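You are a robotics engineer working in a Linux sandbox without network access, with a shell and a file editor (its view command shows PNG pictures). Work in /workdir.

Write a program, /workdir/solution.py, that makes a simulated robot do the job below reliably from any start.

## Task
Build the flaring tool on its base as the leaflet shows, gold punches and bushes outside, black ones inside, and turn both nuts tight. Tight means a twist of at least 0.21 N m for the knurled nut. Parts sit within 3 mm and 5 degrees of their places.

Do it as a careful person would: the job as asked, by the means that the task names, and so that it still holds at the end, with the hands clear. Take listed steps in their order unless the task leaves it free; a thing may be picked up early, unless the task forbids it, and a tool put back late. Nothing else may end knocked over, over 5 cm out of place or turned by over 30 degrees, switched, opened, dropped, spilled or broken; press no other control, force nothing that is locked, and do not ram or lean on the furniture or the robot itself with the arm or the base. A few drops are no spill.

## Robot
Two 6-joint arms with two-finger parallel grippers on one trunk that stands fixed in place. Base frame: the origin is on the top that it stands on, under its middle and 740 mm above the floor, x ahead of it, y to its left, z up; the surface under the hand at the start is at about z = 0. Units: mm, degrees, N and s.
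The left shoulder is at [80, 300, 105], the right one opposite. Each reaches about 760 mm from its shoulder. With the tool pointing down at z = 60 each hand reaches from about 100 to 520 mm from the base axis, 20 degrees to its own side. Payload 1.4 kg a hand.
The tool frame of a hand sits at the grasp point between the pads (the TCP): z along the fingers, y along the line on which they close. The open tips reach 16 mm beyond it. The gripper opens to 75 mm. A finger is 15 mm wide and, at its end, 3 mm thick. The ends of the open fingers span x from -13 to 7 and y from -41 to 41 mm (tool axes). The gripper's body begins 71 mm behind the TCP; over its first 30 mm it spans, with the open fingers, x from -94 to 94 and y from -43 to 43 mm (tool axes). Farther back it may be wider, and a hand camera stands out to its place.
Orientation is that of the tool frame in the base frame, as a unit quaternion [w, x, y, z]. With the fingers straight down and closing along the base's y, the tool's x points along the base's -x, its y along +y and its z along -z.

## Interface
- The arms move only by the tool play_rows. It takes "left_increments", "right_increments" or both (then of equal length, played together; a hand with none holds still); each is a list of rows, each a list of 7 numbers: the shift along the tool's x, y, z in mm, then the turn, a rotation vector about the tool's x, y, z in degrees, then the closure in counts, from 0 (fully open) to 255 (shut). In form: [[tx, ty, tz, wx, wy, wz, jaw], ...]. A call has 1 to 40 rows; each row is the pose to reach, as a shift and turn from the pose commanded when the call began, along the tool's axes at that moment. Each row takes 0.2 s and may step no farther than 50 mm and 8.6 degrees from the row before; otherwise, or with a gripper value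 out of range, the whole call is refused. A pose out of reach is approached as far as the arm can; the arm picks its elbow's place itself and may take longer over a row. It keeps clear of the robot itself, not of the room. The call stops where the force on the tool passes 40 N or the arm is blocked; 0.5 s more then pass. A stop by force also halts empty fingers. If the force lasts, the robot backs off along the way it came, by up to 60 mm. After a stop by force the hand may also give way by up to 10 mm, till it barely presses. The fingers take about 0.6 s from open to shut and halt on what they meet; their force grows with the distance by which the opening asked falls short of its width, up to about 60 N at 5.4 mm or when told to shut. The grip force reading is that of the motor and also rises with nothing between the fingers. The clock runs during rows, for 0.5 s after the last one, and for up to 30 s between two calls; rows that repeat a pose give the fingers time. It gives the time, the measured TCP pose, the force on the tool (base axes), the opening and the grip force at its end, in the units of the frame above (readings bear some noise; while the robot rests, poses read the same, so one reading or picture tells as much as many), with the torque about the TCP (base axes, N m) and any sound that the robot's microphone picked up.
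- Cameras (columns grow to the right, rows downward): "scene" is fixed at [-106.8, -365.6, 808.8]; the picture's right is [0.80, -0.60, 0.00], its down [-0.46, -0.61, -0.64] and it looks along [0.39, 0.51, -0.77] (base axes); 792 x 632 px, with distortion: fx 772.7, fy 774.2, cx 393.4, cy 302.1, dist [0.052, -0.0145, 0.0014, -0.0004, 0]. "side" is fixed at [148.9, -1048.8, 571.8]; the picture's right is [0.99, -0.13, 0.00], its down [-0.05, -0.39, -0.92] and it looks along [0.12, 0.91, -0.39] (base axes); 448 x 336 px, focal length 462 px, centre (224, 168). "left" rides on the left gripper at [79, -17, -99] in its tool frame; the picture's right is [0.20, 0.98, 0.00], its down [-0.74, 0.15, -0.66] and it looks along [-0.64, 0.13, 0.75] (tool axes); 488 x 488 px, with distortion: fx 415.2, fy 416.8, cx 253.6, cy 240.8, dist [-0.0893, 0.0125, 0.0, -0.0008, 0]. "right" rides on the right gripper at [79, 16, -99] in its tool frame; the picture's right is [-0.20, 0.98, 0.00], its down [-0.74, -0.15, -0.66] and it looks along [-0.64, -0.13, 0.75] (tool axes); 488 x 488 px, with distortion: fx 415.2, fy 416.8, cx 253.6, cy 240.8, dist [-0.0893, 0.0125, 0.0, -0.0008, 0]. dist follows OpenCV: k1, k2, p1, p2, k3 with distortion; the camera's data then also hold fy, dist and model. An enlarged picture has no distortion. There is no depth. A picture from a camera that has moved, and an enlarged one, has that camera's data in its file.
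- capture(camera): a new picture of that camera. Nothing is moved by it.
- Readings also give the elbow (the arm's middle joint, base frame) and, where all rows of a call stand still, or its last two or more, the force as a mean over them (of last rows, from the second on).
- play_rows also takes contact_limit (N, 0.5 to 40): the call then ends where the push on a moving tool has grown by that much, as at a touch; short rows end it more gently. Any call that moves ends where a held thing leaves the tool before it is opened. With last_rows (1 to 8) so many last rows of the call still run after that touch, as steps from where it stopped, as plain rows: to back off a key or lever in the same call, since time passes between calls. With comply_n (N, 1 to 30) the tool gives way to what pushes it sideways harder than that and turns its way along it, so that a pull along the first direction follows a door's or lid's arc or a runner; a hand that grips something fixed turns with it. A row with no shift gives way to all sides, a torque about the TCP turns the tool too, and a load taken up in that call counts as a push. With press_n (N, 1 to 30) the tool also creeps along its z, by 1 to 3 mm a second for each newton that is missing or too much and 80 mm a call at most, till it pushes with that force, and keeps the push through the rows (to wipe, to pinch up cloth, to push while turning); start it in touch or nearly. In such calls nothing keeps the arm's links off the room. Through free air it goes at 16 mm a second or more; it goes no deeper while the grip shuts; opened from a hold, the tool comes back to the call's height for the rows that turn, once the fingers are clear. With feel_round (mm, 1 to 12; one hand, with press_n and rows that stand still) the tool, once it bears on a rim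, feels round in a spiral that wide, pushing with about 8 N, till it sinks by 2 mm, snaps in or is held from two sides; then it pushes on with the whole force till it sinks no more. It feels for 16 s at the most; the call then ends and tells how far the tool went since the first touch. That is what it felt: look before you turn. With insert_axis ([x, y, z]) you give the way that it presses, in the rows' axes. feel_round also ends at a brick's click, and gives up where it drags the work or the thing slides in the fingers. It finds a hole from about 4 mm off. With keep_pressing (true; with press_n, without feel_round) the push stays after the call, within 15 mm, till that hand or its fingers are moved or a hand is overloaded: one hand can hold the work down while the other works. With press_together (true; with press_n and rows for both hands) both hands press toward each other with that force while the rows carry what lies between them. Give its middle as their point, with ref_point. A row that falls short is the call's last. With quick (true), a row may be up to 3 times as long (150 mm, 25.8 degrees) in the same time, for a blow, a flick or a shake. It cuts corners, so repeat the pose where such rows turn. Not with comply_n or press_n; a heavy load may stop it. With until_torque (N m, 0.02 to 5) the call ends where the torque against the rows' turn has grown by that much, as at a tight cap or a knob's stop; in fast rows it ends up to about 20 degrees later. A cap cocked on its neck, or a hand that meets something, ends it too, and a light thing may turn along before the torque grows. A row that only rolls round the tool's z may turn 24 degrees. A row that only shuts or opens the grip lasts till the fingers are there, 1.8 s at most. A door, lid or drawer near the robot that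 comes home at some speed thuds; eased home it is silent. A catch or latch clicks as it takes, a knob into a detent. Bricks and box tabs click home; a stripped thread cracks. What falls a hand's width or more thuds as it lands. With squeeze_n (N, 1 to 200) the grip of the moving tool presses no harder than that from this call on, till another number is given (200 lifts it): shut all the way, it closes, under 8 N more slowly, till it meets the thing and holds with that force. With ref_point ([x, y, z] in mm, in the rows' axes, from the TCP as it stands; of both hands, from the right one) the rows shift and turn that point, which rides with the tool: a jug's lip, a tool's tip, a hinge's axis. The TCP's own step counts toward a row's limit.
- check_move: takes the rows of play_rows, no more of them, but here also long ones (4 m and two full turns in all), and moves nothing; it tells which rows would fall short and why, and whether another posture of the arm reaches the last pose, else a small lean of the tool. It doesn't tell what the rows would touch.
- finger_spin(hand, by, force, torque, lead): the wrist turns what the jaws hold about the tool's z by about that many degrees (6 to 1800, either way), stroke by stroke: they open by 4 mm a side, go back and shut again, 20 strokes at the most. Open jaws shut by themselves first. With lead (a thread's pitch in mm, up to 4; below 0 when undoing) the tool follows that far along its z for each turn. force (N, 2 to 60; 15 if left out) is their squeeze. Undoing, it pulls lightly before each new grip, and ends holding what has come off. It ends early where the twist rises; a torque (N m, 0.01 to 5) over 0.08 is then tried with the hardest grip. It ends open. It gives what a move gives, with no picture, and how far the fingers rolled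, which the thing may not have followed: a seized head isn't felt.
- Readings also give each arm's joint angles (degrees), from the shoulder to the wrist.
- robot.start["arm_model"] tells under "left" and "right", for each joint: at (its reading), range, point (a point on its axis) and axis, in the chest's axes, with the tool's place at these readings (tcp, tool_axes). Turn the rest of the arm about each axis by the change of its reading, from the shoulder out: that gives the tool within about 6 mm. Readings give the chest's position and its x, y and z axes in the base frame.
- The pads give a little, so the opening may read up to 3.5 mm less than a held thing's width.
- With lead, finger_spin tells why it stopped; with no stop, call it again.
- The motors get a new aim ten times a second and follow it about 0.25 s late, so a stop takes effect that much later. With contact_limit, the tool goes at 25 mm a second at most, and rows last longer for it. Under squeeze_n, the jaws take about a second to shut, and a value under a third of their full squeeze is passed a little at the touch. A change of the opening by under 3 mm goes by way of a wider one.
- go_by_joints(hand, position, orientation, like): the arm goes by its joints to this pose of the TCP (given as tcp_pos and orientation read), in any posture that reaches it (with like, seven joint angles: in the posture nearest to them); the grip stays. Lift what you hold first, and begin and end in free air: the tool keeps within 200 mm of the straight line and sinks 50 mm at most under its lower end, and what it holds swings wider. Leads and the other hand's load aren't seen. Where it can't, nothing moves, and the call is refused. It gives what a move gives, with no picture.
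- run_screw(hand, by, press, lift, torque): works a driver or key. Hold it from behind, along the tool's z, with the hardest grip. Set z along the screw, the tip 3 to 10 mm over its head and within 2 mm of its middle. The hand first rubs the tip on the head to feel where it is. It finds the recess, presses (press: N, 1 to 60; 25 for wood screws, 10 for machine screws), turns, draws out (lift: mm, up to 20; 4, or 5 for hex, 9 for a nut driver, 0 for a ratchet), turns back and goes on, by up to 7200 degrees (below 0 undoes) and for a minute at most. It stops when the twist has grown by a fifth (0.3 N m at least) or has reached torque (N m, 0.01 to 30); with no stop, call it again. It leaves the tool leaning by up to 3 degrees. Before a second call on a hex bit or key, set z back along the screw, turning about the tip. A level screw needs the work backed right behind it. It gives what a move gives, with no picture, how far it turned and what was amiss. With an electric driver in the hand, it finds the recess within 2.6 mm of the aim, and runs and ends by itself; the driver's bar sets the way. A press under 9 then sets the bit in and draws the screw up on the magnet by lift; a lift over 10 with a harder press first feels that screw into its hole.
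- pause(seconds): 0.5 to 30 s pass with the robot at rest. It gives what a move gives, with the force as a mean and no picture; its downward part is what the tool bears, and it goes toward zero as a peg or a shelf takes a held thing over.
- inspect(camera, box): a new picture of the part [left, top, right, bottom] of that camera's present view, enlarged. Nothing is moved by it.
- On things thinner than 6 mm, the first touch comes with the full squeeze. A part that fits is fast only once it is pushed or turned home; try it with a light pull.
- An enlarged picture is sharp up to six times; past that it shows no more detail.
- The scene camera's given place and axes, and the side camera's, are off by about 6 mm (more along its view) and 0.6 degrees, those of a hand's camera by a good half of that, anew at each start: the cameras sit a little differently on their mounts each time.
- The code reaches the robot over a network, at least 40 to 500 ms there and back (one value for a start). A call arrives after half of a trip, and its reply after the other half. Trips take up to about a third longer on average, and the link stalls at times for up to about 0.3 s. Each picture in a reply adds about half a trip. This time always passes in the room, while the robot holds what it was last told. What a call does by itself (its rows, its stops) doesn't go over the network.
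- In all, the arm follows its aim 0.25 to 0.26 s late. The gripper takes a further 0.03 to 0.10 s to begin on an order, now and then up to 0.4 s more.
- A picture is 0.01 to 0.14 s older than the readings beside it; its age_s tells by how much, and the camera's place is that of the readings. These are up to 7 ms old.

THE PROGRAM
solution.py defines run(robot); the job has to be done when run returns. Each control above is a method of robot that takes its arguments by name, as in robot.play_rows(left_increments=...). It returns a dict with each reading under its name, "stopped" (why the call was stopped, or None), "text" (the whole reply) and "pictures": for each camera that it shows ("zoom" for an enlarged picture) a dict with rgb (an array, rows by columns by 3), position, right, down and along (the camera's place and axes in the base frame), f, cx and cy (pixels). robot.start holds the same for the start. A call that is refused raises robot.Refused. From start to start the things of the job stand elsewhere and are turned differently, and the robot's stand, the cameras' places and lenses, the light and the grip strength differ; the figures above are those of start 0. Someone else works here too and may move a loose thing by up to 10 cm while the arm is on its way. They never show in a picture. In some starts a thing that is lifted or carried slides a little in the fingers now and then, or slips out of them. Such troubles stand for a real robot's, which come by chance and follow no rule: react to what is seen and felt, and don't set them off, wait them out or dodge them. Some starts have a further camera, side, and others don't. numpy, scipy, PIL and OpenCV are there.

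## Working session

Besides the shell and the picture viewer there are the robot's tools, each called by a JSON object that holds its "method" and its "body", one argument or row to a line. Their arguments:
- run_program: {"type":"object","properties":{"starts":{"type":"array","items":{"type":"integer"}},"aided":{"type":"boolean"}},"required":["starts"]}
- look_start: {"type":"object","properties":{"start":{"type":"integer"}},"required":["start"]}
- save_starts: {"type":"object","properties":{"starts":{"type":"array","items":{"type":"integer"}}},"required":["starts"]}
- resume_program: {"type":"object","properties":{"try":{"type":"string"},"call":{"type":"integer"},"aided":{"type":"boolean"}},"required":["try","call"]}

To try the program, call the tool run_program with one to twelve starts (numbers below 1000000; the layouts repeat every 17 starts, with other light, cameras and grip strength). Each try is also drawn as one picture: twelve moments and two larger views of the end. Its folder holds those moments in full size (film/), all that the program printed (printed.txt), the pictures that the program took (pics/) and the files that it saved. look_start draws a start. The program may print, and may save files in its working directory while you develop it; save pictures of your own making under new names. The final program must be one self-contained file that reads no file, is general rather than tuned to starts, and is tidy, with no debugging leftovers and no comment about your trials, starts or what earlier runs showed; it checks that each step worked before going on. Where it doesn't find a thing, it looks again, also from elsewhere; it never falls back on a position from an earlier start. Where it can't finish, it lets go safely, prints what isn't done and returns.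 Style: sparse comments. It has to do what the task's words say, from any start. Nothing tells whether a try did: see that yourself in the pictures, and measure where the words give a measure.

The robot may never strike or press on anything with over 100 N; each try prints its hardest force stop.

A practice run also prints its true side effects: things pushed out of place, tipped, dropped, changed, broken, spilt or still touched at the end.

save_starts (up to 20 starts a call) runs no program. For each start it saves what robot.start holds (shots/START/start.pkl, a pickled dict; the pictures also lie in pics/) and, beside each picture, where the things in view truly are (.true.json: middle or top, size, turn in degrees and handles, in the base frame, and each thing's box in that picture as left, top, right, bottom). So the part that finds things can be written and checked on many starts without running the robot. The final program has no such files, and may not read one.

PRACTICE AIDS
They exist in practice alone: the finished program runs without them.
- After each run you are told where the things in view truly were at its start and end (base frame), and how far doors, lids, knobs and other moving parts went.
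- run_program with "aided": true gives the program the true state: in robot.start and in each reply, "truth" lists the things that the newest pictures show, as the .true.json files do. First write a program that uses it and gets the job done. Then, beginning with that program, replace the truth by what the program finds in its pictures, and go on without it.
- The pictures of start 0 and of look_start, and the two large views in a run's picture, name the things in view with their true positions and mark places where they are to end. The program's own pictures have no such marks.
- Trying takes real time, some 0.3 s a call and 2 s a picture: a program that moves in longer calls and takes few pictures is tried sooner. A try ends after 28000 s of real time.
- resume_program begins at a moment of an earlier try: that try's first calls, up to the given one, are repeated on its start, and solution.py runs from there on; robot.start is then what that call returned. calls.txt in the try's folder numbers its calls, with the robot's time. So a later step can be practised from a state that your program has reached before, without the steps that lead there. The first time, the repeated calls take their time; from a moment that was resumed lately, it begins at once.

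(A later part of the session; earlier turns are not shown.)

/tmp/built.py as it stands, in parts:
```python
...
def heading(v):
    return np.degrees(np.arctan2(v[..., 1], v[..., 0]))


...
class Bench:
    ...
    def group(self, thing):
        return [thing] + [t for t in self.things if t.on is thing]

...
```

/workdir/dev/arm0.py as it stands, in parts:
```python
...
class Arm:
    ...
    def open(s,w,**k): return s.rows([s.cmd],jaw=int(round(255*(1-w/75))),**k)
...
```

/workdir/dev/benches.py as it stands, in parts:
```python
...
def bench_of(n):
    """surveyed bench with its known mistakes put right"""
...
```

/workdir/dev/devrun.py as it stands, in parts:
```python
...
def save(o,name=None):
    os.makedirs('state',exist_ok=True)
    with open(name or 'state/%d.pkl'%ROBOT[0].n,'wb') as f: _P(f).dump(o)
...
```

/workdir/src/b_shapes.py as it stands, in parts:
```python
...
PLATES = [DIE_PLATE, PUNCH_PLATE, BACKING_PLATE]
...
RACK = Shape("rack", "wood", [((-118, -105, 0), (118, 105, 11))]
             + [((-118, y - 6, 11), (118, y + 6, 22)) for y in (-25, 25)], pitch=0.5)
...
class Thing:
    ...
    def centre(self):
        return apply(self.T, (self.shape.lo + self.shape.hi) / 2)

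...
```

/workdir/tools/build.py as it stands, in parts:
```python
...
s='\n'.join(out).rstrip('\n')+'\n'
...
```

View /workdir/runs/037_start126/film.png

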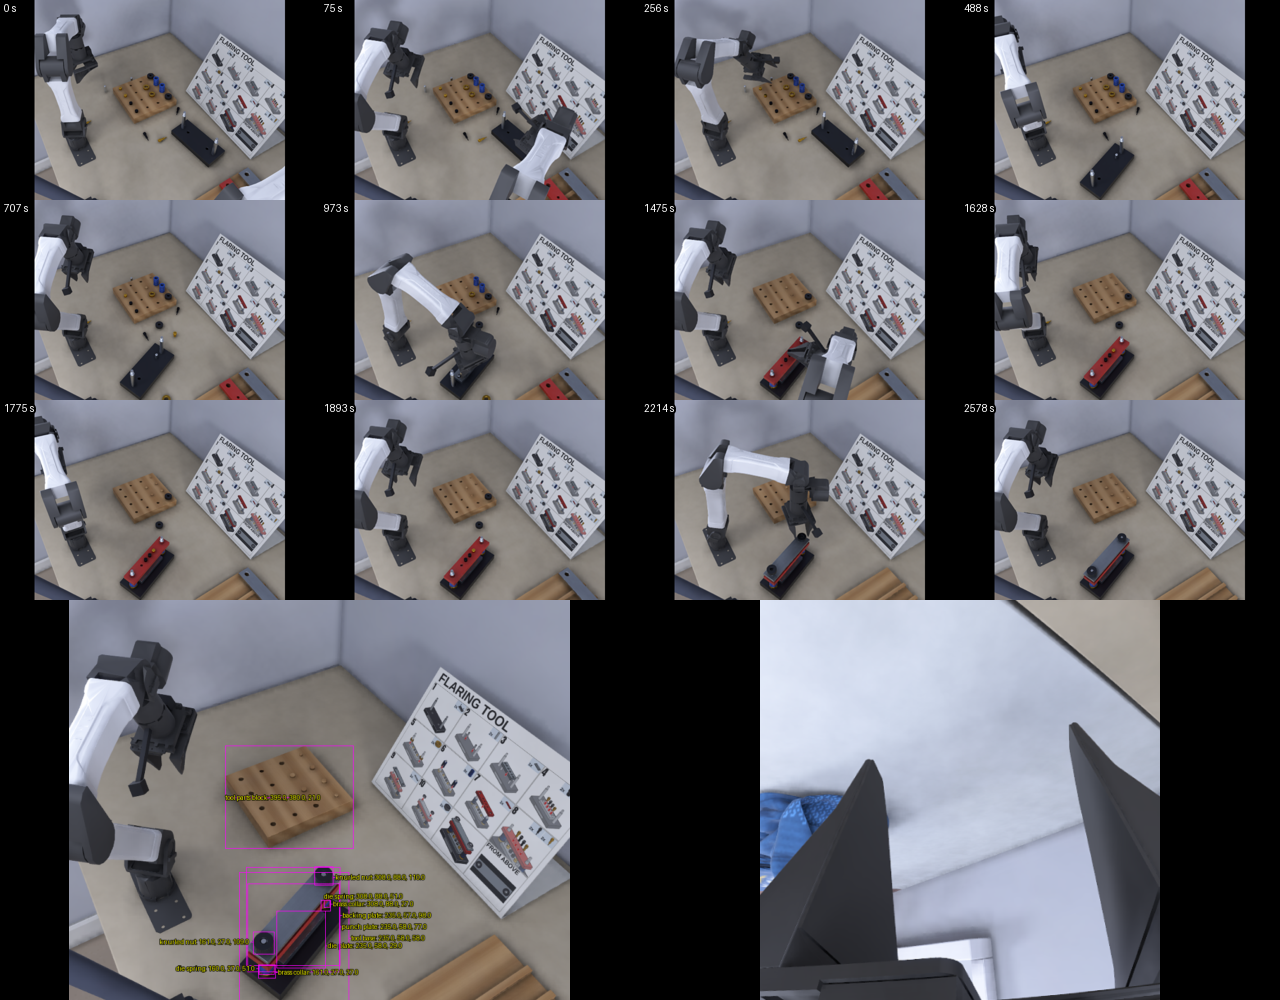

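```bash
cd /workdir; cat > tools/ends.py <<'E'
import sys,glob,cv2,numpy as np
ims=[]
for d in sys.argv[2:]:
    im=cv2.imread(sorted(glob.glob(d+'/film/*.png'))[-1]); im=cv2.resize(im,(495,395),interpolation=cv2.INTER_AREA)
    cv2.putText(im,d.split('_')[-1],(5,20),0,0.7,(0,255,255),2); ims.append(im)
while len(ims)%4: ims.append(0*ims[0])
cv2.imwrite(sys.argv[1],np.vstack([np.hstack(ims[k:k+4]) for k in range(0,len(ims),4)]))
E
python3 tools/ends.py viz/ends037.png runs/037_*; ls runs/037_start126/pics | tail -5; ls runs/037_start126/pics | wc -l; du -sh runs; df -h /workdir | tail -1
```

```text
994_left.png
997_zoom.json
997_zoom.png
999_zoom.json
999_zoom.png
856
14G	runs
/dev/vda        252G   15G   67G  19% /
```

View /workdir/viz/ends037.png

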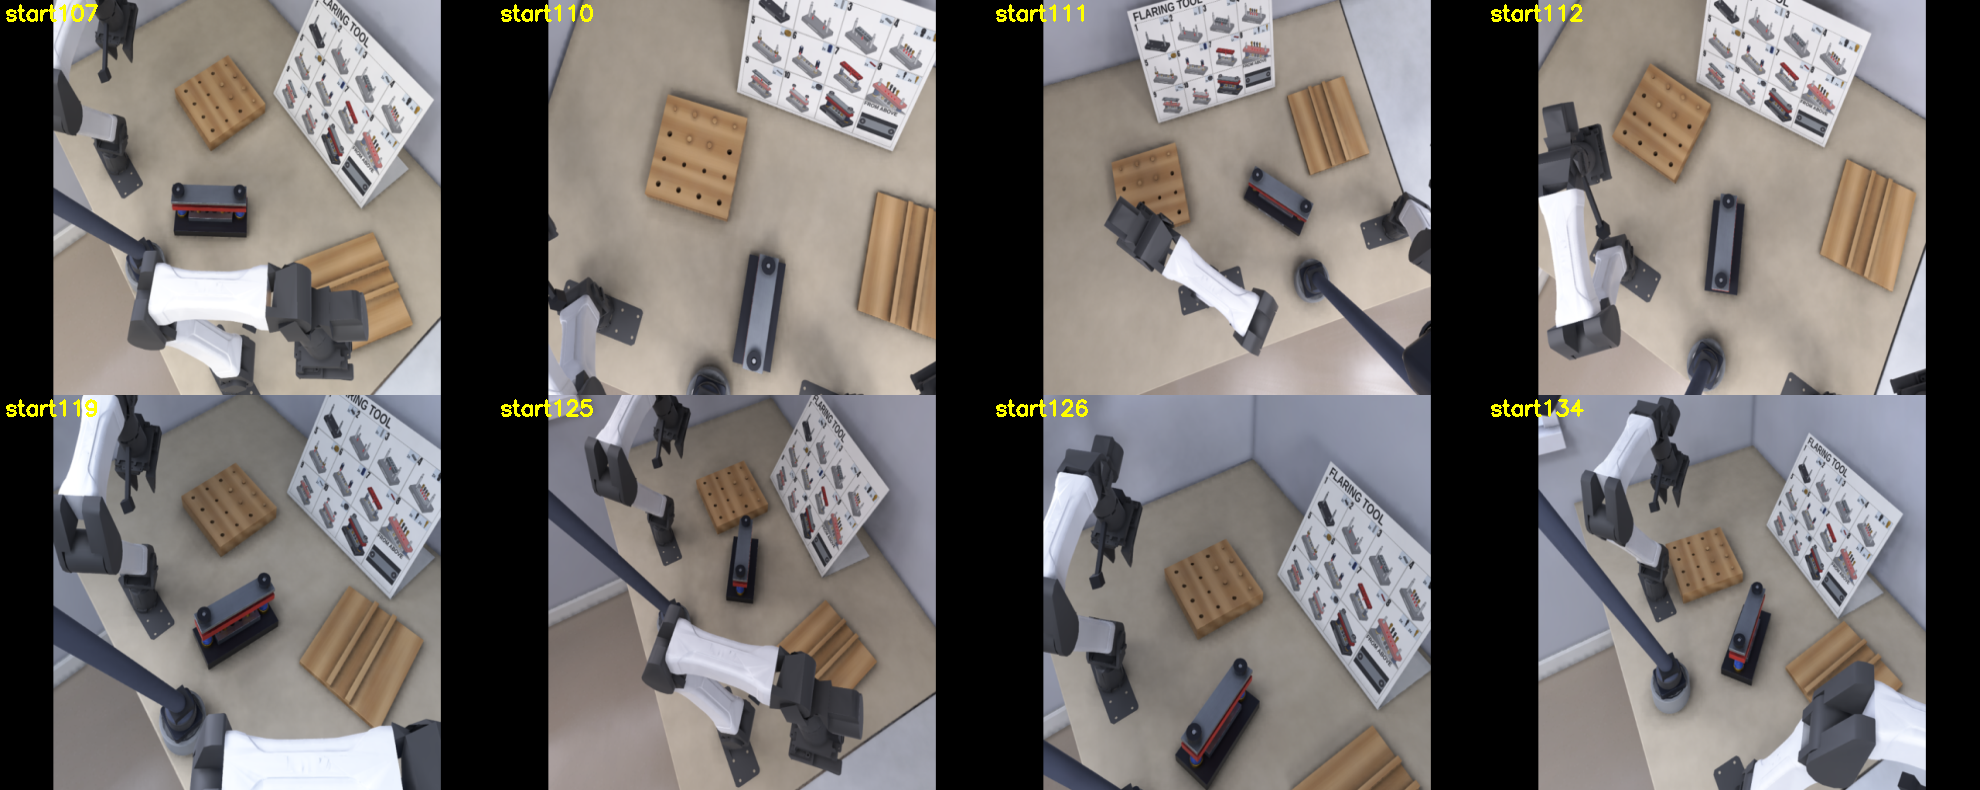

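```bash
cd /workdir; cat > tools/inner.py <<'E'
"""inner.py OUT runs... : the hand picture after the 4th bush / before the backing plate"""
import sys,glob,cv2,re,json,numpy as np
def pics(d):
    return sorted((int(re.match(r'(\d+)',f.split('/')[-1]).group(1)),f) for f in glob.glob(d+'/pics/*_left.png')+glob.glob(d+'/pics/*_right.png'))
def masks(im):
    b,g,r=np.moveaxis(im.astype(float)+6,2,0)
    return (r>1.7*g)&(r>1.5*b),(b>1.7*r)&(b>1.3*g)
cols=[]
for d in sys.argv[2:]:
    P=pics(d); red=[]
    for n,f in P:
        R,B=masks(cv2.imread(f)); red.append((R.sum(),B.sum()))
    red=np.array(red); np.save('/tmp/red_%s.npy'%d.split('_')[-1],np.c_[[p[0] for p in P],red])
    k=max(i for i in range(len(P)) if red[i,0]>11000)
    print(d,P[k][0],red[k])
    im=cv2.imread(P[k][1]); cv2.putText(im,d.split('_')[-1]+' #%d'%P[k][0],(5,20),0,0.7,(0,255,255),2); cols.append(cv2.resize(im,(400,400)))
while len(cols)%4: cols.append(0*cols[0])
cv2.imwrite(sys.argv[1],np.vstack([np.hstack(cols[k:k+4]) for k in range(0,len(cols),4)]))
E
python3 tools/inner.py viz/inner037.png runs/037_*
```

```text
runs/037_start107 734 [25330   778]
runs/037_start110 1297 [13820  1635]
runs/037_start111 895 [11800   480]
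runs/037_start112 716 [27086   879]
runs/037_start119 706 [26416   602]
runs/037_start125 758 [26531     0]
runs/037_start126 1157 [24053     0]
runs/037_start134 1083 [11261   621]
```

View /workdir/viz/inner037.png

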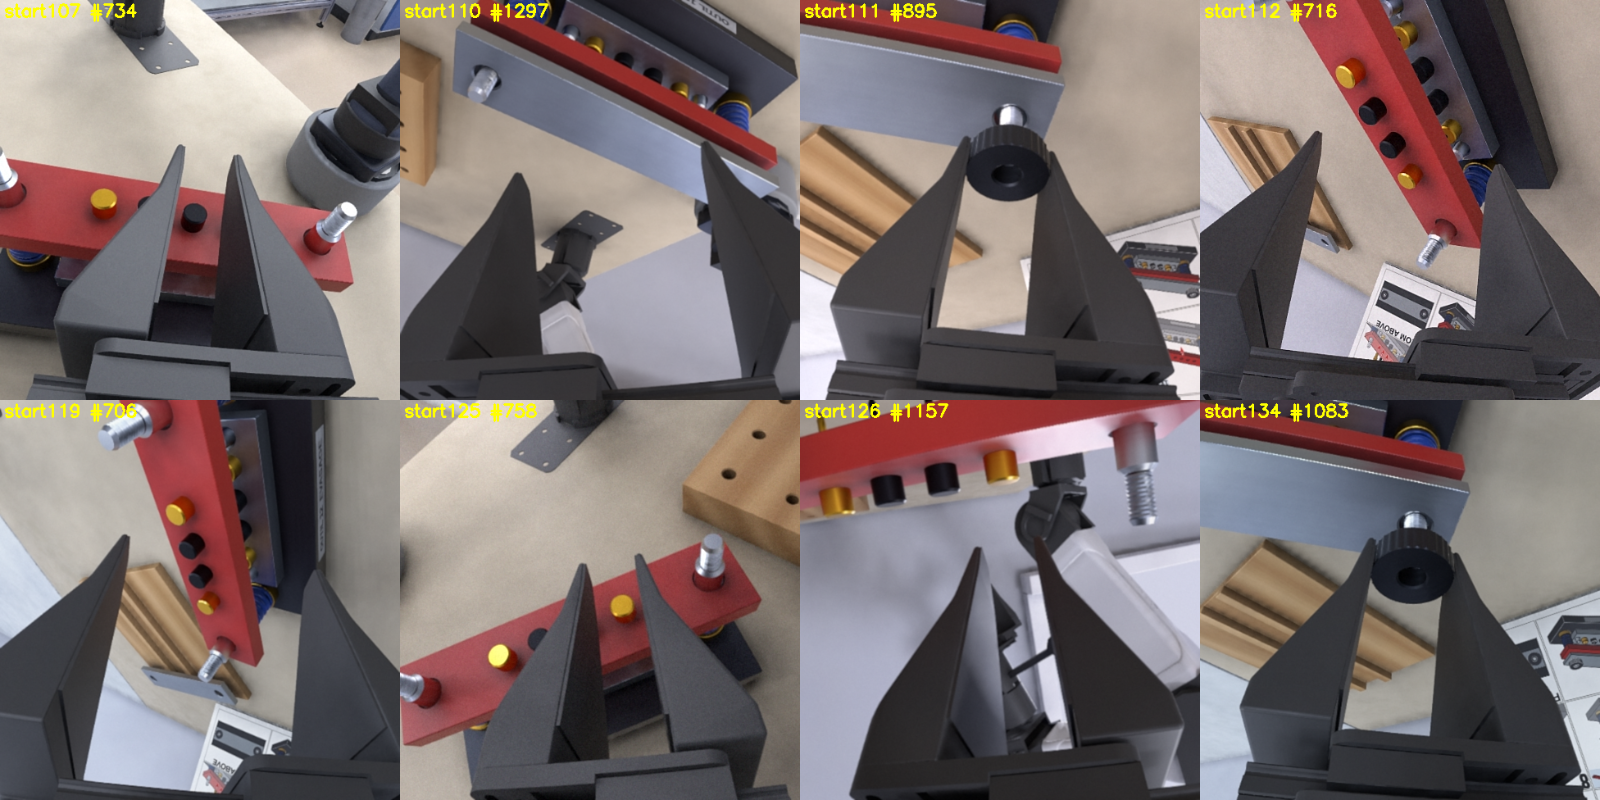

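```bash
cd /workdir; cat > tools/sheet.py <<'E'
"""sheet.py OUT run t0 t1 [size] [cols]: the hand pictures between two robot times"""
import sys,glob,cv2,re,numpy as np
out,d,t0,t1=sys.argv[1],sys.argv[2],float(sys.argv[3]),float(sys.argv[4]); S=int(sys.argv[5]) if len(sys.argv)>5 else 300; C=int(sys.argv[6]) if len(sys.argv)>6 else 6
T={int(l.split()[0]):float(l.split()[1]) for l in open(d+'/calls.txt') if l[0].isdigit()}
P=sorted((int(re.match(r'(\d+)',f.split('/')[-1]).group(1)),f) for f in glob.glob(d+'/pics/*.png'))
ims=[]
for n,f in P:
    if t0<=T.get(n,0)<=t1:
        im=cv2.imread(f)
        if im.shape[0]!=im.shape[1] and len(sys.argv)<8: continue
        im=cv2.resize(im,(S,S),interpolation=cv2.INTER_AREA); cv2.putText(im,'#%d %ds %s'%(n,T[n],f.split('_')[-1][0]),(3,16),0,0.55,(0,255,255),2); ims.append(im)
print(len(ims))
while len(ims)%C: ims.append(0*ims[0])
cv2.imwrite(out,np.vstack([np.hstack(ims[k:k+C]) for k in range(0,len(ims),C)]))
E
sed -i 's/red\[i,0\]>11000/red[i,0]>THR/; s/^cols=\[\]/cols=[]; import os; THR=int(os.environ.get("THR",18000))/' tools/inner.py; python3 tools/inner.py viz/inner037.png runs/037_start{110,111,134}; python3 tools/sheet.py viz/s1.png runs/037_start126 440 700 260 7
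```

```text
runs/037_start110 1090 [18654  2950]
runs/037_start111 802 [23658  1425]
runs/037_start134 974 [28775  6377]
30
```

View /workdir/viz/inner037.png

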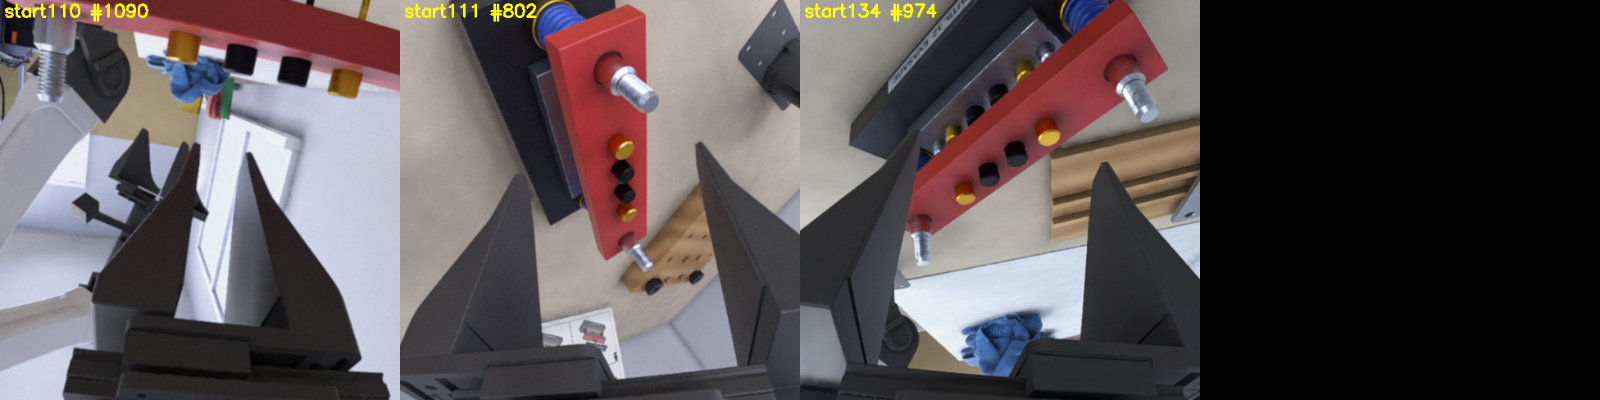

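View /workdir/viz/s1.png

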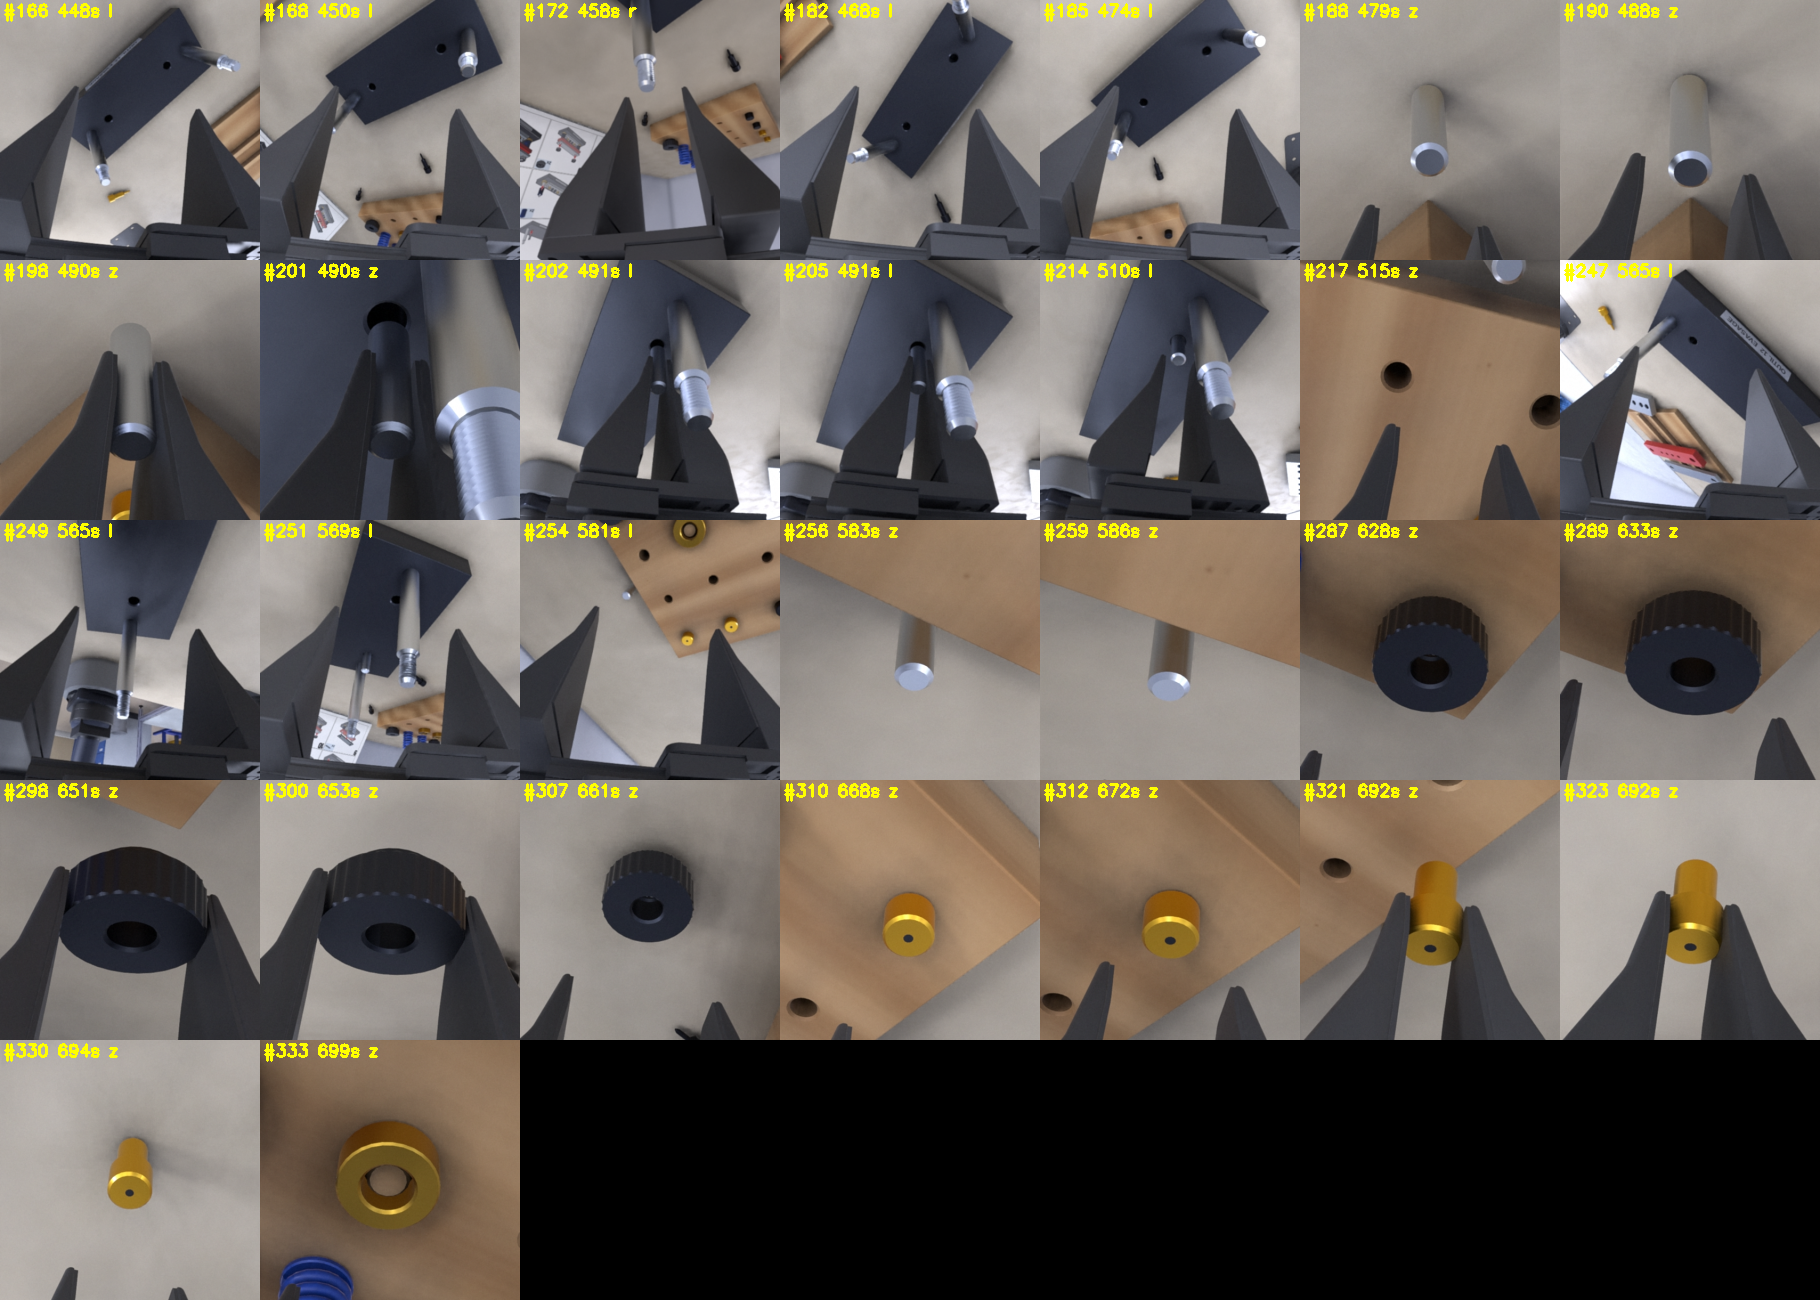

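```bash
cd /workdir; sed -n '186,192p;214,219p' runs/037_start126/calls.txt; ls runs/037_start126/pics | sort -n | grep png | sed -n '88,104p' | tr '\n' ' '; cat runs/037_start126/pics/217_zoom.json | head -c 600; echo; python3 tools/sheet.py viz/s1.png runs/037_start126 1500 1900 260 7;  python3 tools/sheet.py viz/s2.png runs/037_start111 830 1020 260 7
```

```text
186 474.7 s inspect
187 478.3 s play_rows
188 479.6 s play_rows
189 485.4 s play_rows
190 488.3 s play_rows
191 488.4 s capture
192 488.8 s inspect
214 510.1 s play_rows
215 510.2 s capture
216 515.2 s play_rows
217 515.4 s capture
218 523.9 s play_rows
219 524.1 s capture
233_zoom.png 234_zoom.png 235_zoom.png 236_zoom.png 237_zoom.png 240_scene.png 241_zoom.png 242_zoom.png 244_scene.png 247_left.png 249_left.png 251_left.png 254_left.png 256_zoom.png 259_zoom.png 264_scene.png 265_zoom.png {"position": [364.9, 520.3, 231.3], "right": [0.9695, 0.2449, -0.0062], "down": [0.2141, -0.8349, 0.5071], "along": [0.119, -0.493, -0.8618], "f": 1169.4, "cx": 254.0, "cy": 489.3, "age_s": 0.129}
21
18
```

View /workdir/viz/s1.png

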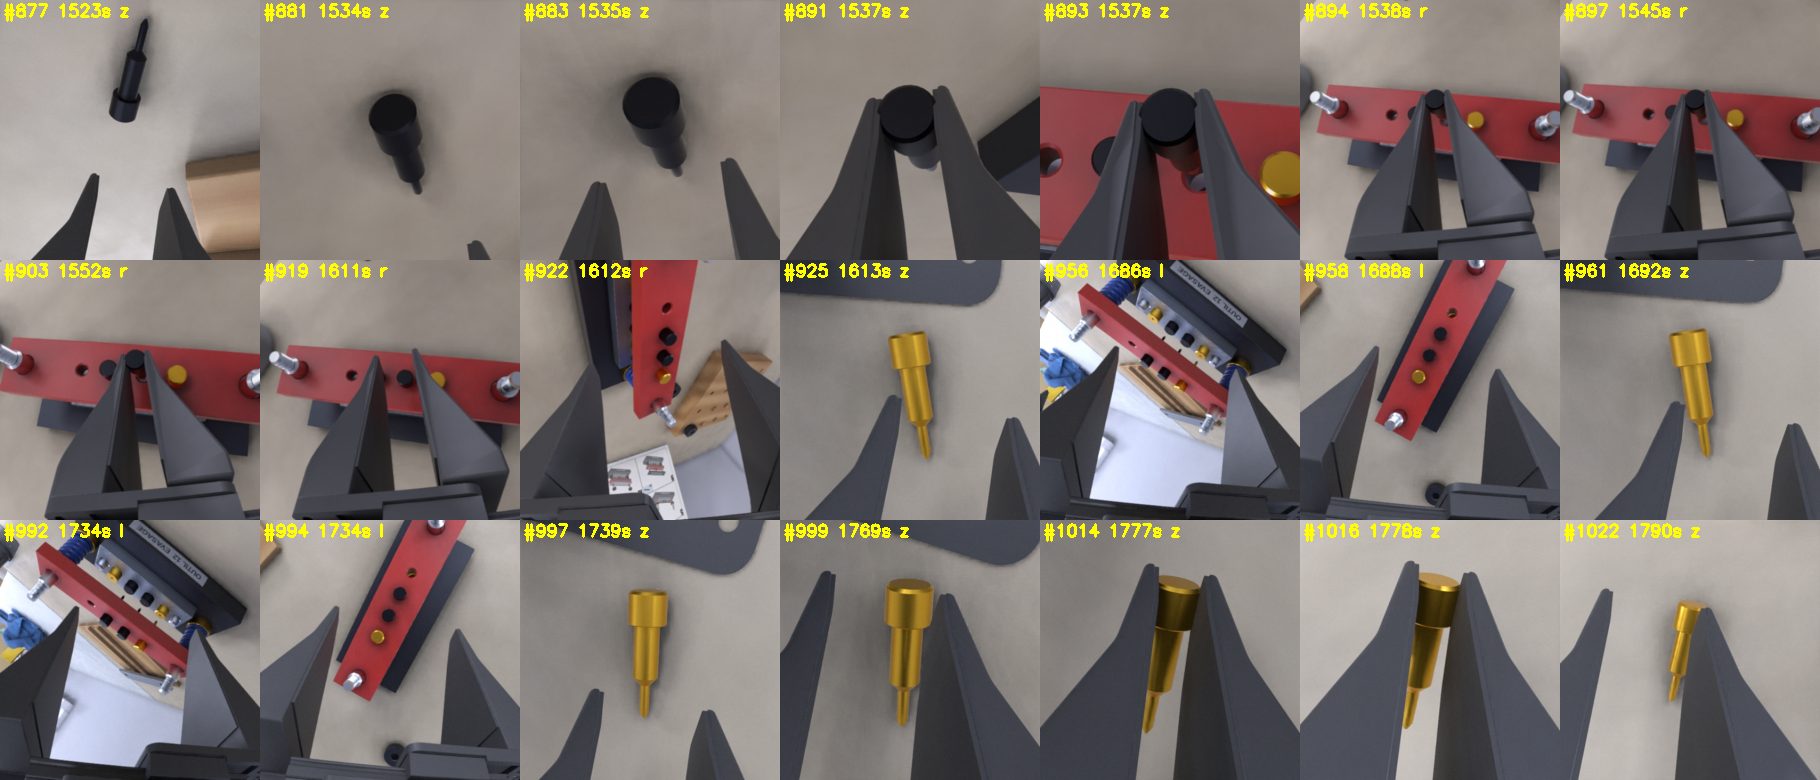

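View /workdir/viz/s2.png

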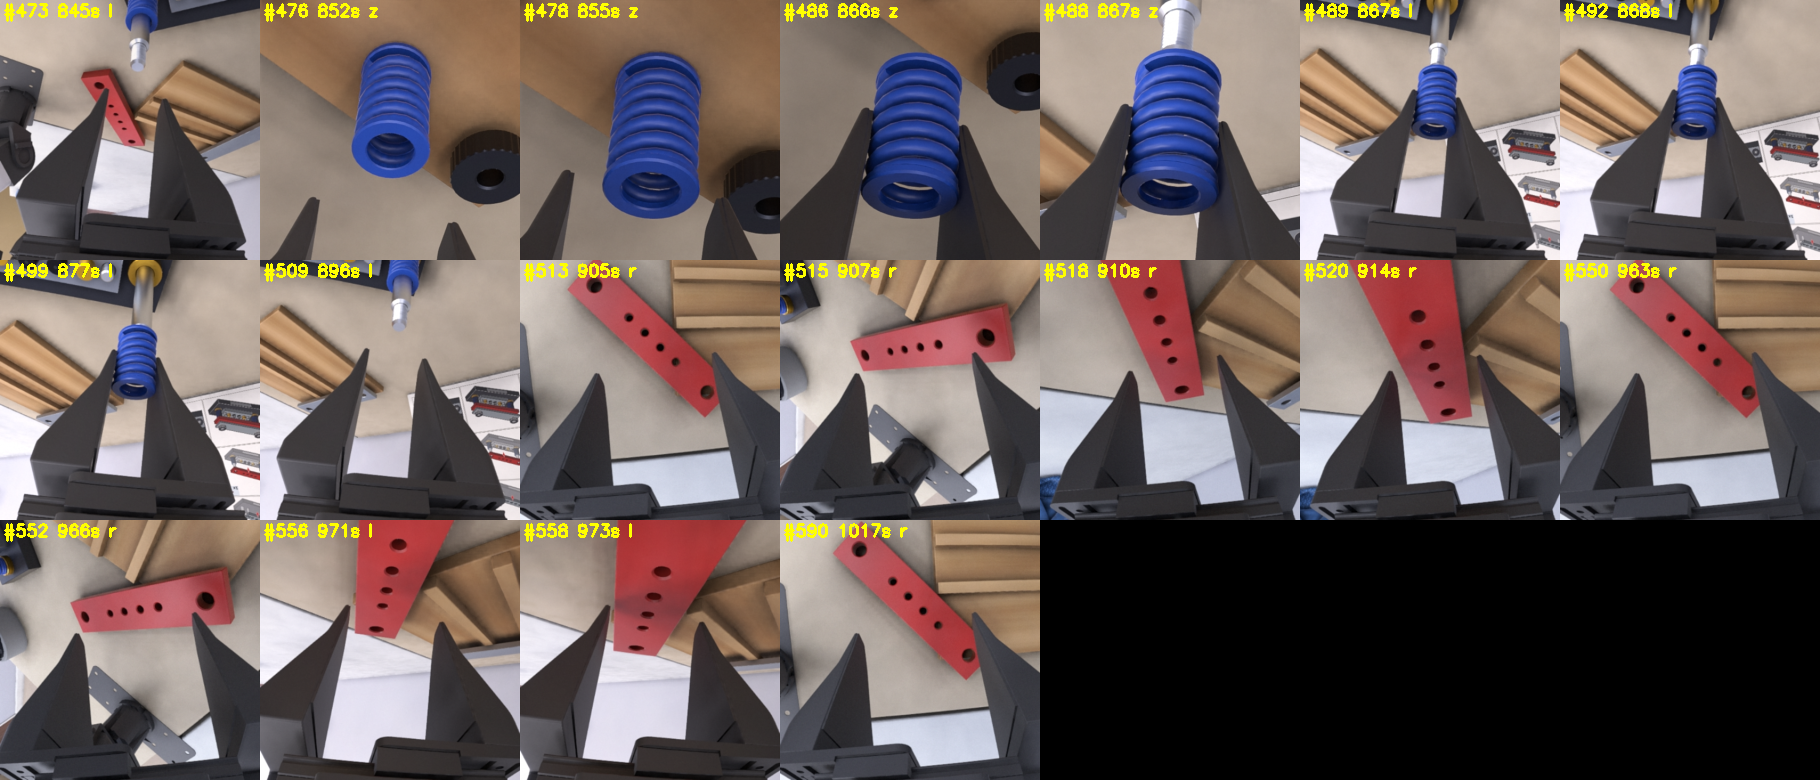

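```bash
cd /workdir; cat dev/t_dry.py dev/benches.py dev/truth.py; sed -n 1,60p dev/mock.py
```

```text
"""whole job on a kinematic mock with fits that always agree"""
from benches import *
from mock import Mock
import m_main,l_skills,j_survey,g_find,c_vision
from m_main import *
n=int(sys.argv[2]); b=bench_of(n); r=Mock(n); b.robot=r; b.surveyed=True
builtins.checkpoint=lambda b:0
OUT=[]; builtins.log=lambda *a:OUT.append(' '.join(map(str,a)))
W=[0]; ZN={}
class F:
    def __init__(s,view,things,*a,**k):
        s.view,s.things=view,things; s.support=.53 if things[0].shape is DOWEL else .9; s.score=.5; s.x=np.zeros(6); s.move=np.eye(4); s.T=things[0].T; s.count=200; s.covariance=np.eye(6)*.1
        if things[0].shape is NUT and id(things[0]) in ZN and things[0].on is b.base: s.T=shift(*s.T[:2,3],ZN[id(things[0])])
for m in (m_main,l_skills,j_survey,g_find): m.Fit=F; m.colour_share=lambda *a:.9; m.looks_right=lambda *a:True
co=l_skills.close_on
def close_on(arm,shape,width,**o): W[0]=shape.width-1.5; co(arm,shape,width,**o)
l_skills.close_on=close_on
pr=r.play_rows
def play(**k):
    before={h:r.T[h] for h in r.T}; o=pr(**k); o['stopped']=None
    for h in ('left','right'):
        if k.get(h+'_increments') and k[h+'_increments'][-1][6]==255: o[h+'_width']=W[0]
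        if k.get(h+'_increments') and 'until_torque' in k:
            nut=min((t for t in b.things if t.shape is NUT),key=lambda t:norm(t.centre-r.T[h][:3,3])); z=ZN.get(id(nut),111)
            T=np.array([np.eye(4)]+[from_twist(x[:6]) for x in k[h+'_increments']]); z-=norm(twist(inv(T[:-1])@T[1:])[:,3:],axis=1).sum()/240
            if z<102: o['stopped']='twist'; z=102; r.T[h]=before[h]; x,y,zz,w=Rotation.from_matrix(r.T[h][:3,:3]).as_quat(); o[h+'_tcp_pos']=list(r.T[h][:3,3]); o[h+'_orientation']=[w,x,y,zz]
            ZN[id(nut)]=z
    return o
r.play_rows=play
for a in b.arms: a.robot=r; a.take(r.start); a.lose_track()
if sys.argv[1]=="nuts":
    st=assembly_steps(); m_main.assembly_steps=lambda:st[-1:]
m_main.Bench=lambda robot:b
t0=time.time(); m_main.run(r); print(n,'t',round(time.time()-t0),r.calls,round(r.r['time_s'])); print(n,'\n'.join(l for l in OUT if 'nuts' in l or 'SETB' in l or 'stroke' in l))
import sys,os; sys.path[:0]=['/workdir/dev','/workdir/src']
os.makedirs('/tmp/w',exist_ok=True); os.chdir('/tmp/w')
from devrun import *
from k_moves import *
import builtins
def bench_of(n):
    """surveyed bench with its known mistakes put right"""
    b=load(f'/workdir/benches/{n if n!=15 else 3}.pkl'); lay=layout(n)
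    if not hasattr(b,'leaflet'): b.leaflet=[t for t in b.things if t.shape is LEAFLET][0]
    b.rng,b.setbacks,b.hints=np.random.default_rng(0),0,[]
    for a in b.arms: a.failures=[]
    def put(shape,old,T):
        t=min((t for t in b.things if t.shape is shape),key=lambda t:norm(t.centre[:2]-old)); t.T=T
    if n==6: put(DOWEL,(472,-15),shift(459,462,0))
    if n==9: put(DOWEL,(286,510),shift(306,546,0))
    if n==13: put(BACKING_PLATE,(492,-143),flat(562,-484,22,-100))
    if n==15:
        b.relocate(b.base,base_pose(lay)); b.relocate(b.board,board_pose(lay))
        for sh in PLATES:
            t=[x for x in lay if NAMES[x['name']] is sh][0]; put(sh,(0,0),flat(*t['centre'],t['yaw'])@shift(z=-sh.hi[2]/2))
        put(RACK,(0,0),flat(431,-185,0,6))
        for sh in (DOWEL,*PUNCH.values()):
            for t,x in zip([t for t in b.things if t.shape is sh],[x for x in lay if NAMES[x['name']] is sh]):
                t.T=shift(*x['centre'])@(turn(2,x['yaw']-90)@turn(1,83) if sh is not DOWEL else np.eye(4))@shift(z=-20)
        b.leaflet.T=shift(-5,30,0)@b.leaflet.T; b.screens=[s.moved(shift(-5,30,0)) for s in b.screens]
    return b
import sys; sys.path.insert(0,'/workdir/src')
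from e_paths import *
NAMES={'tool base':BASE,'die plate':DIE_PLATE,'punch plate':PUNCH_PLATE,'backing plate':BACKING_PLATE,'dowel pin':DOWEL,'brass collar':COLLAR,'die spring':SPRING,
 'gold die bush':BUSH['gold'],'black die bush':BUSH['black'],'gold punch':PUNCH['gold'],'black punch':PUNCH['black']}
import json,glob,pickle
def layout(s):
    out=[]
    for f in glob.glob(f'/workdir/shots/{s%17}/pics/*.true.json'):
        for t in json.load(open(f))['things']:
            if not any(o['name']==t['name'] and norm(np.subtract(o['centre'],t['centre']))<3 for o in out): out.append(t)
    return out
def board_pose(L):
    b=[t for t in L if 'bush' in t['name']]; yaw=b[0]['yaw']+90
    g=[t for t in b if 'gold' in t['name']]; k=[t for t in b if 'black' in t['name']]
    R=turn(2,yaw); loc=apply(inv(R),[t['centre'] for t in b]); x=loc[:,0].mean()+78
    if len(g)==2: y=max(apply(inv(R),[t['centre'] for t in g])[:,1])-78
    elif len(k)==2: y=min(apply(inv(R),[t['centre'] for t in k])[:,1])+78
    else: y=loc[:,1].mean()
    return R@shift(x,y,0)
def base_pose(L):
    t=[t for t in L if t['name']=='tool base'][0]; return flat(*t['centre'][:2],0,t['yaw'])
from truth import *
import copy
class Mock:
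    class Refused(Exception): pass
    def __init__(s,n):
        s.start=pickle.load(open(f'/workdir/shots/{n%17}/start.pkl','rb')); s.r={k:v for k,v in s.start.items() if k!='pictures'}
        s.arms={h:Arm(s,h) for h in ('left','right')}; s.T={h:a.pose for h,a in s.arms.items()}; s.calls=0; s.r['text']=''; s.r['stopped']=None
    def play_rows(s,left_increments=None,right_increments=None,**k):
        s.r=dict(s.r); s.calls+=1
        for h,rows in (('left',left_increments),('right',right_increments)):
            if rows:
                assert len(rows)<=40
                T=[np.eye(4)]+[from_twist(r[:6]) for r in rows]
                for a,b in zip(T,T[1:]):
                    d=twist(inv(a)@b); assert norm(d[:3])<50 and norm(d[3:])<8.6,d
                s.T[h]=s.T[h]@T[-1]; x,y,z,w=Rotation.from_matrix(s.T[h][:3,:3]).as_quat()
                s.r[h+'_tcp_pos']=list(s.T[h][:3,3]); s.r[h+'_orientation']=[w,x,y,z]; s.r[h+'_width']=75*(1-rows[-1][6]/255)
                s.r['time_s']+=0.2*len(rows)+0.7
        return s.r
    def capture(s,camera):
        p=dict(s.start['pictures'][camera])
        if camera in s.T:
            C=s.T[camera]@s.arms[camera].given_mount; p.update(right=C[:3,0],down=C[:3,1],along=C[:3,2],position=C[:3,3])
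        return {'pictures':{camera:p}}
    def inspect(s,camera,box): return {'pictures':{'zoom':s.capture(camera)['pictures'][camera]}}
```

```bash
cd /workdir/dev; cat > t_lay.py <<'E'
from benches import *
for n in range(17):
    b=bench_of(n); f=lambda t:'(%d,%d,%d)'%(*t.centre[:2],heading(t.T[:2,0]))
    rack=[t for t in b.things if t.shape is RACK]
    print(n,'base',f(b.base),'board',f(b.board),'rack',rack and f(rack[0]),'leaf',f(b.leaflet),b.limits,'pl',[f(t) for t in b.things if t.shape in PLATES[:2]],'pins',' '.join('%d,%d'%tuple(t.centre[:2]) for t in b.things if t.shape.round and t.on is None))
E
python3 t_lay.py
```

```text
0 base (263,106,148) board (408,372,-1) rack (430,-147,11) leaf (660,91,-1) [np.int64(785), np.int64(755), 520] pl ['(455,123,59)', '(216,-191,92)'] pins 288,240 563,206 243,308 561,360 350,239 338,503
1 base (474,-115,59) board (400,127,0) rack (318,-443,157) leaf (661,-144,0) [np.int64(785), np.int64(525), np.int64(665)] pl ['(342,-175,94)', '(169,-414,73)'] pins 138,-8 268,56 197,132 229,5 499,306 273,265
2 base (377,119,90) board (388,407,8) rack (463,-235,5) leaf (636,169,4) [np.int64(785), np.int64(765), 520] pl ['(460,-235,96)', '(324,-162,147)'] pins 643,451 451,215 449,259 263,-8 248,106 500,231
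3 base (433,155,74) board (342,431,0) rack (370,-176,174) leaf (602,125,0) [np.int64(725), np.int64(815), 520] pl ['(172,73,24)', '(180,-166,8)'] pins 367,288 230,176 278,187 238,272 186,421 482,523
4 base (430,-171,-2) board (322,133,1) rack (324,-376,175) leaf (654,-96,0) [np.int64(775), 520, np.int64(615)] pl ['(271,-433,177)', '(184,-259,39)'] pins 485,-14 393,-6 442,-65 267,326 363,350 483,37
5 base (272,43,176) board (402,269,0) rack (393,-347,161) leaf (635,-17,-1) [np.int64(775), np.int64(665), 520] pl ['(389,-349,71)', '(276,-196,89)'] pins 396,136 546,265 127,93 532,334 594,443 212,197
6 base (312,92,77) board (346,323,0) rack (373,-268,11) leaf (586,124,-3) [np.int64(725), np.int64(715), 520] pl ['(372,-272,101)', '(240,-349,137)'] pins 467,180 171,98 196,251 437,46 264,-111 459,462
7 base (457,50,97) board (408,368,-2) rack (421,-233,-1) leaf (661,92,-2) [np.int64(785), np.int64(755), 520] pl ['(419,-235,88)', '(260,-235,70)'] pins 489,223 410,486 305,182 354,137 137,376 282,502
8 base (494,-76,104) board (431,169,3) rack (386,-393,1) leaf (681,-87,0) [np.int64(795), np.int64(565), np.int64(605)] pl ['(383,-396,91)', '(228,-170,26)'] pins 365,-234 657,207 410,344 263,320 445,303 275,42
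9 base (391,208,93) board (349,428,0) rack (379,-185,0) leaf (611,158,0) [np.int64(725), np.int64(835), 520] pl ['(229,-229,134)', '(244,68,83)'] pins 284,264 268,319 209,303 501,272 384,602 306,546
10 base (359,113,49) board (391,382,0) rack (481,-253,6) leaf (633,151,6) [np.int64(775), np.int64(765), 520] pl ['(367,-138,16)', '(226,-188,84)'] pins 248,288 208,179 255,463 500,172 334,231 526,442
11 base (478,-100,106) board (372,200,-6) rack (373,-375,176) leaf (646,-75,0) [np.int64(775), np.int64(565), np.int64(605)] pl ['(193,-336,83)', '(332,-210,130)'] pins 238,5 538,85 482,44 200,125 199,202 502,337
12 base (463,-45,102) board (375,246,-3) rack (388,-336,158) leaf (650,2,0) [np.int64(785), np.int64(665), 520] pl ['(383,-337,68)', '(190,-270,96)'] pins 199,150 533,170 593,256 390,379 338,-122 301,402
13 base (518,-135,93) board (398,179,0) rack (460,-461,169) leaf (657,-88,0) [np.int64(775), np.int64(565), np.int64(615)] pl ['(341,-181,28)', '(319,-503,129)'] pins 508,40 409,62 365,3 213,156 220,338 524,303
14 base (215,53,33) board (369,275,-2) rack (409,-323,159) leaf (624,80,-1) [np.int64(775), np.int64(665), 520] pl ['(406,-326,69)', '(202,-181,117)'] pins 618,352 434,406 556,334 367,498 293,411 366,435
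15 base (454,166,-85) board (238,315,-5) rack (431,-185,6) leaf (597,155,0) [np.int64(725), np.int64(815), 520] pl ['(271,93,133)', '(160,-89,106)'] pins 421,528 285,486 278,187 172,529 305,556 538,493
16 base (262,56,14) board (418,377,1) rack (462,-236,177) leaf (652,107,-4) [np.int64(795), np.int64(775), 520] pl ['(462,-237,87)', '(235,-250,79)'] pins 420,215 553,362 234,196 647,432 442,559 250,218
```

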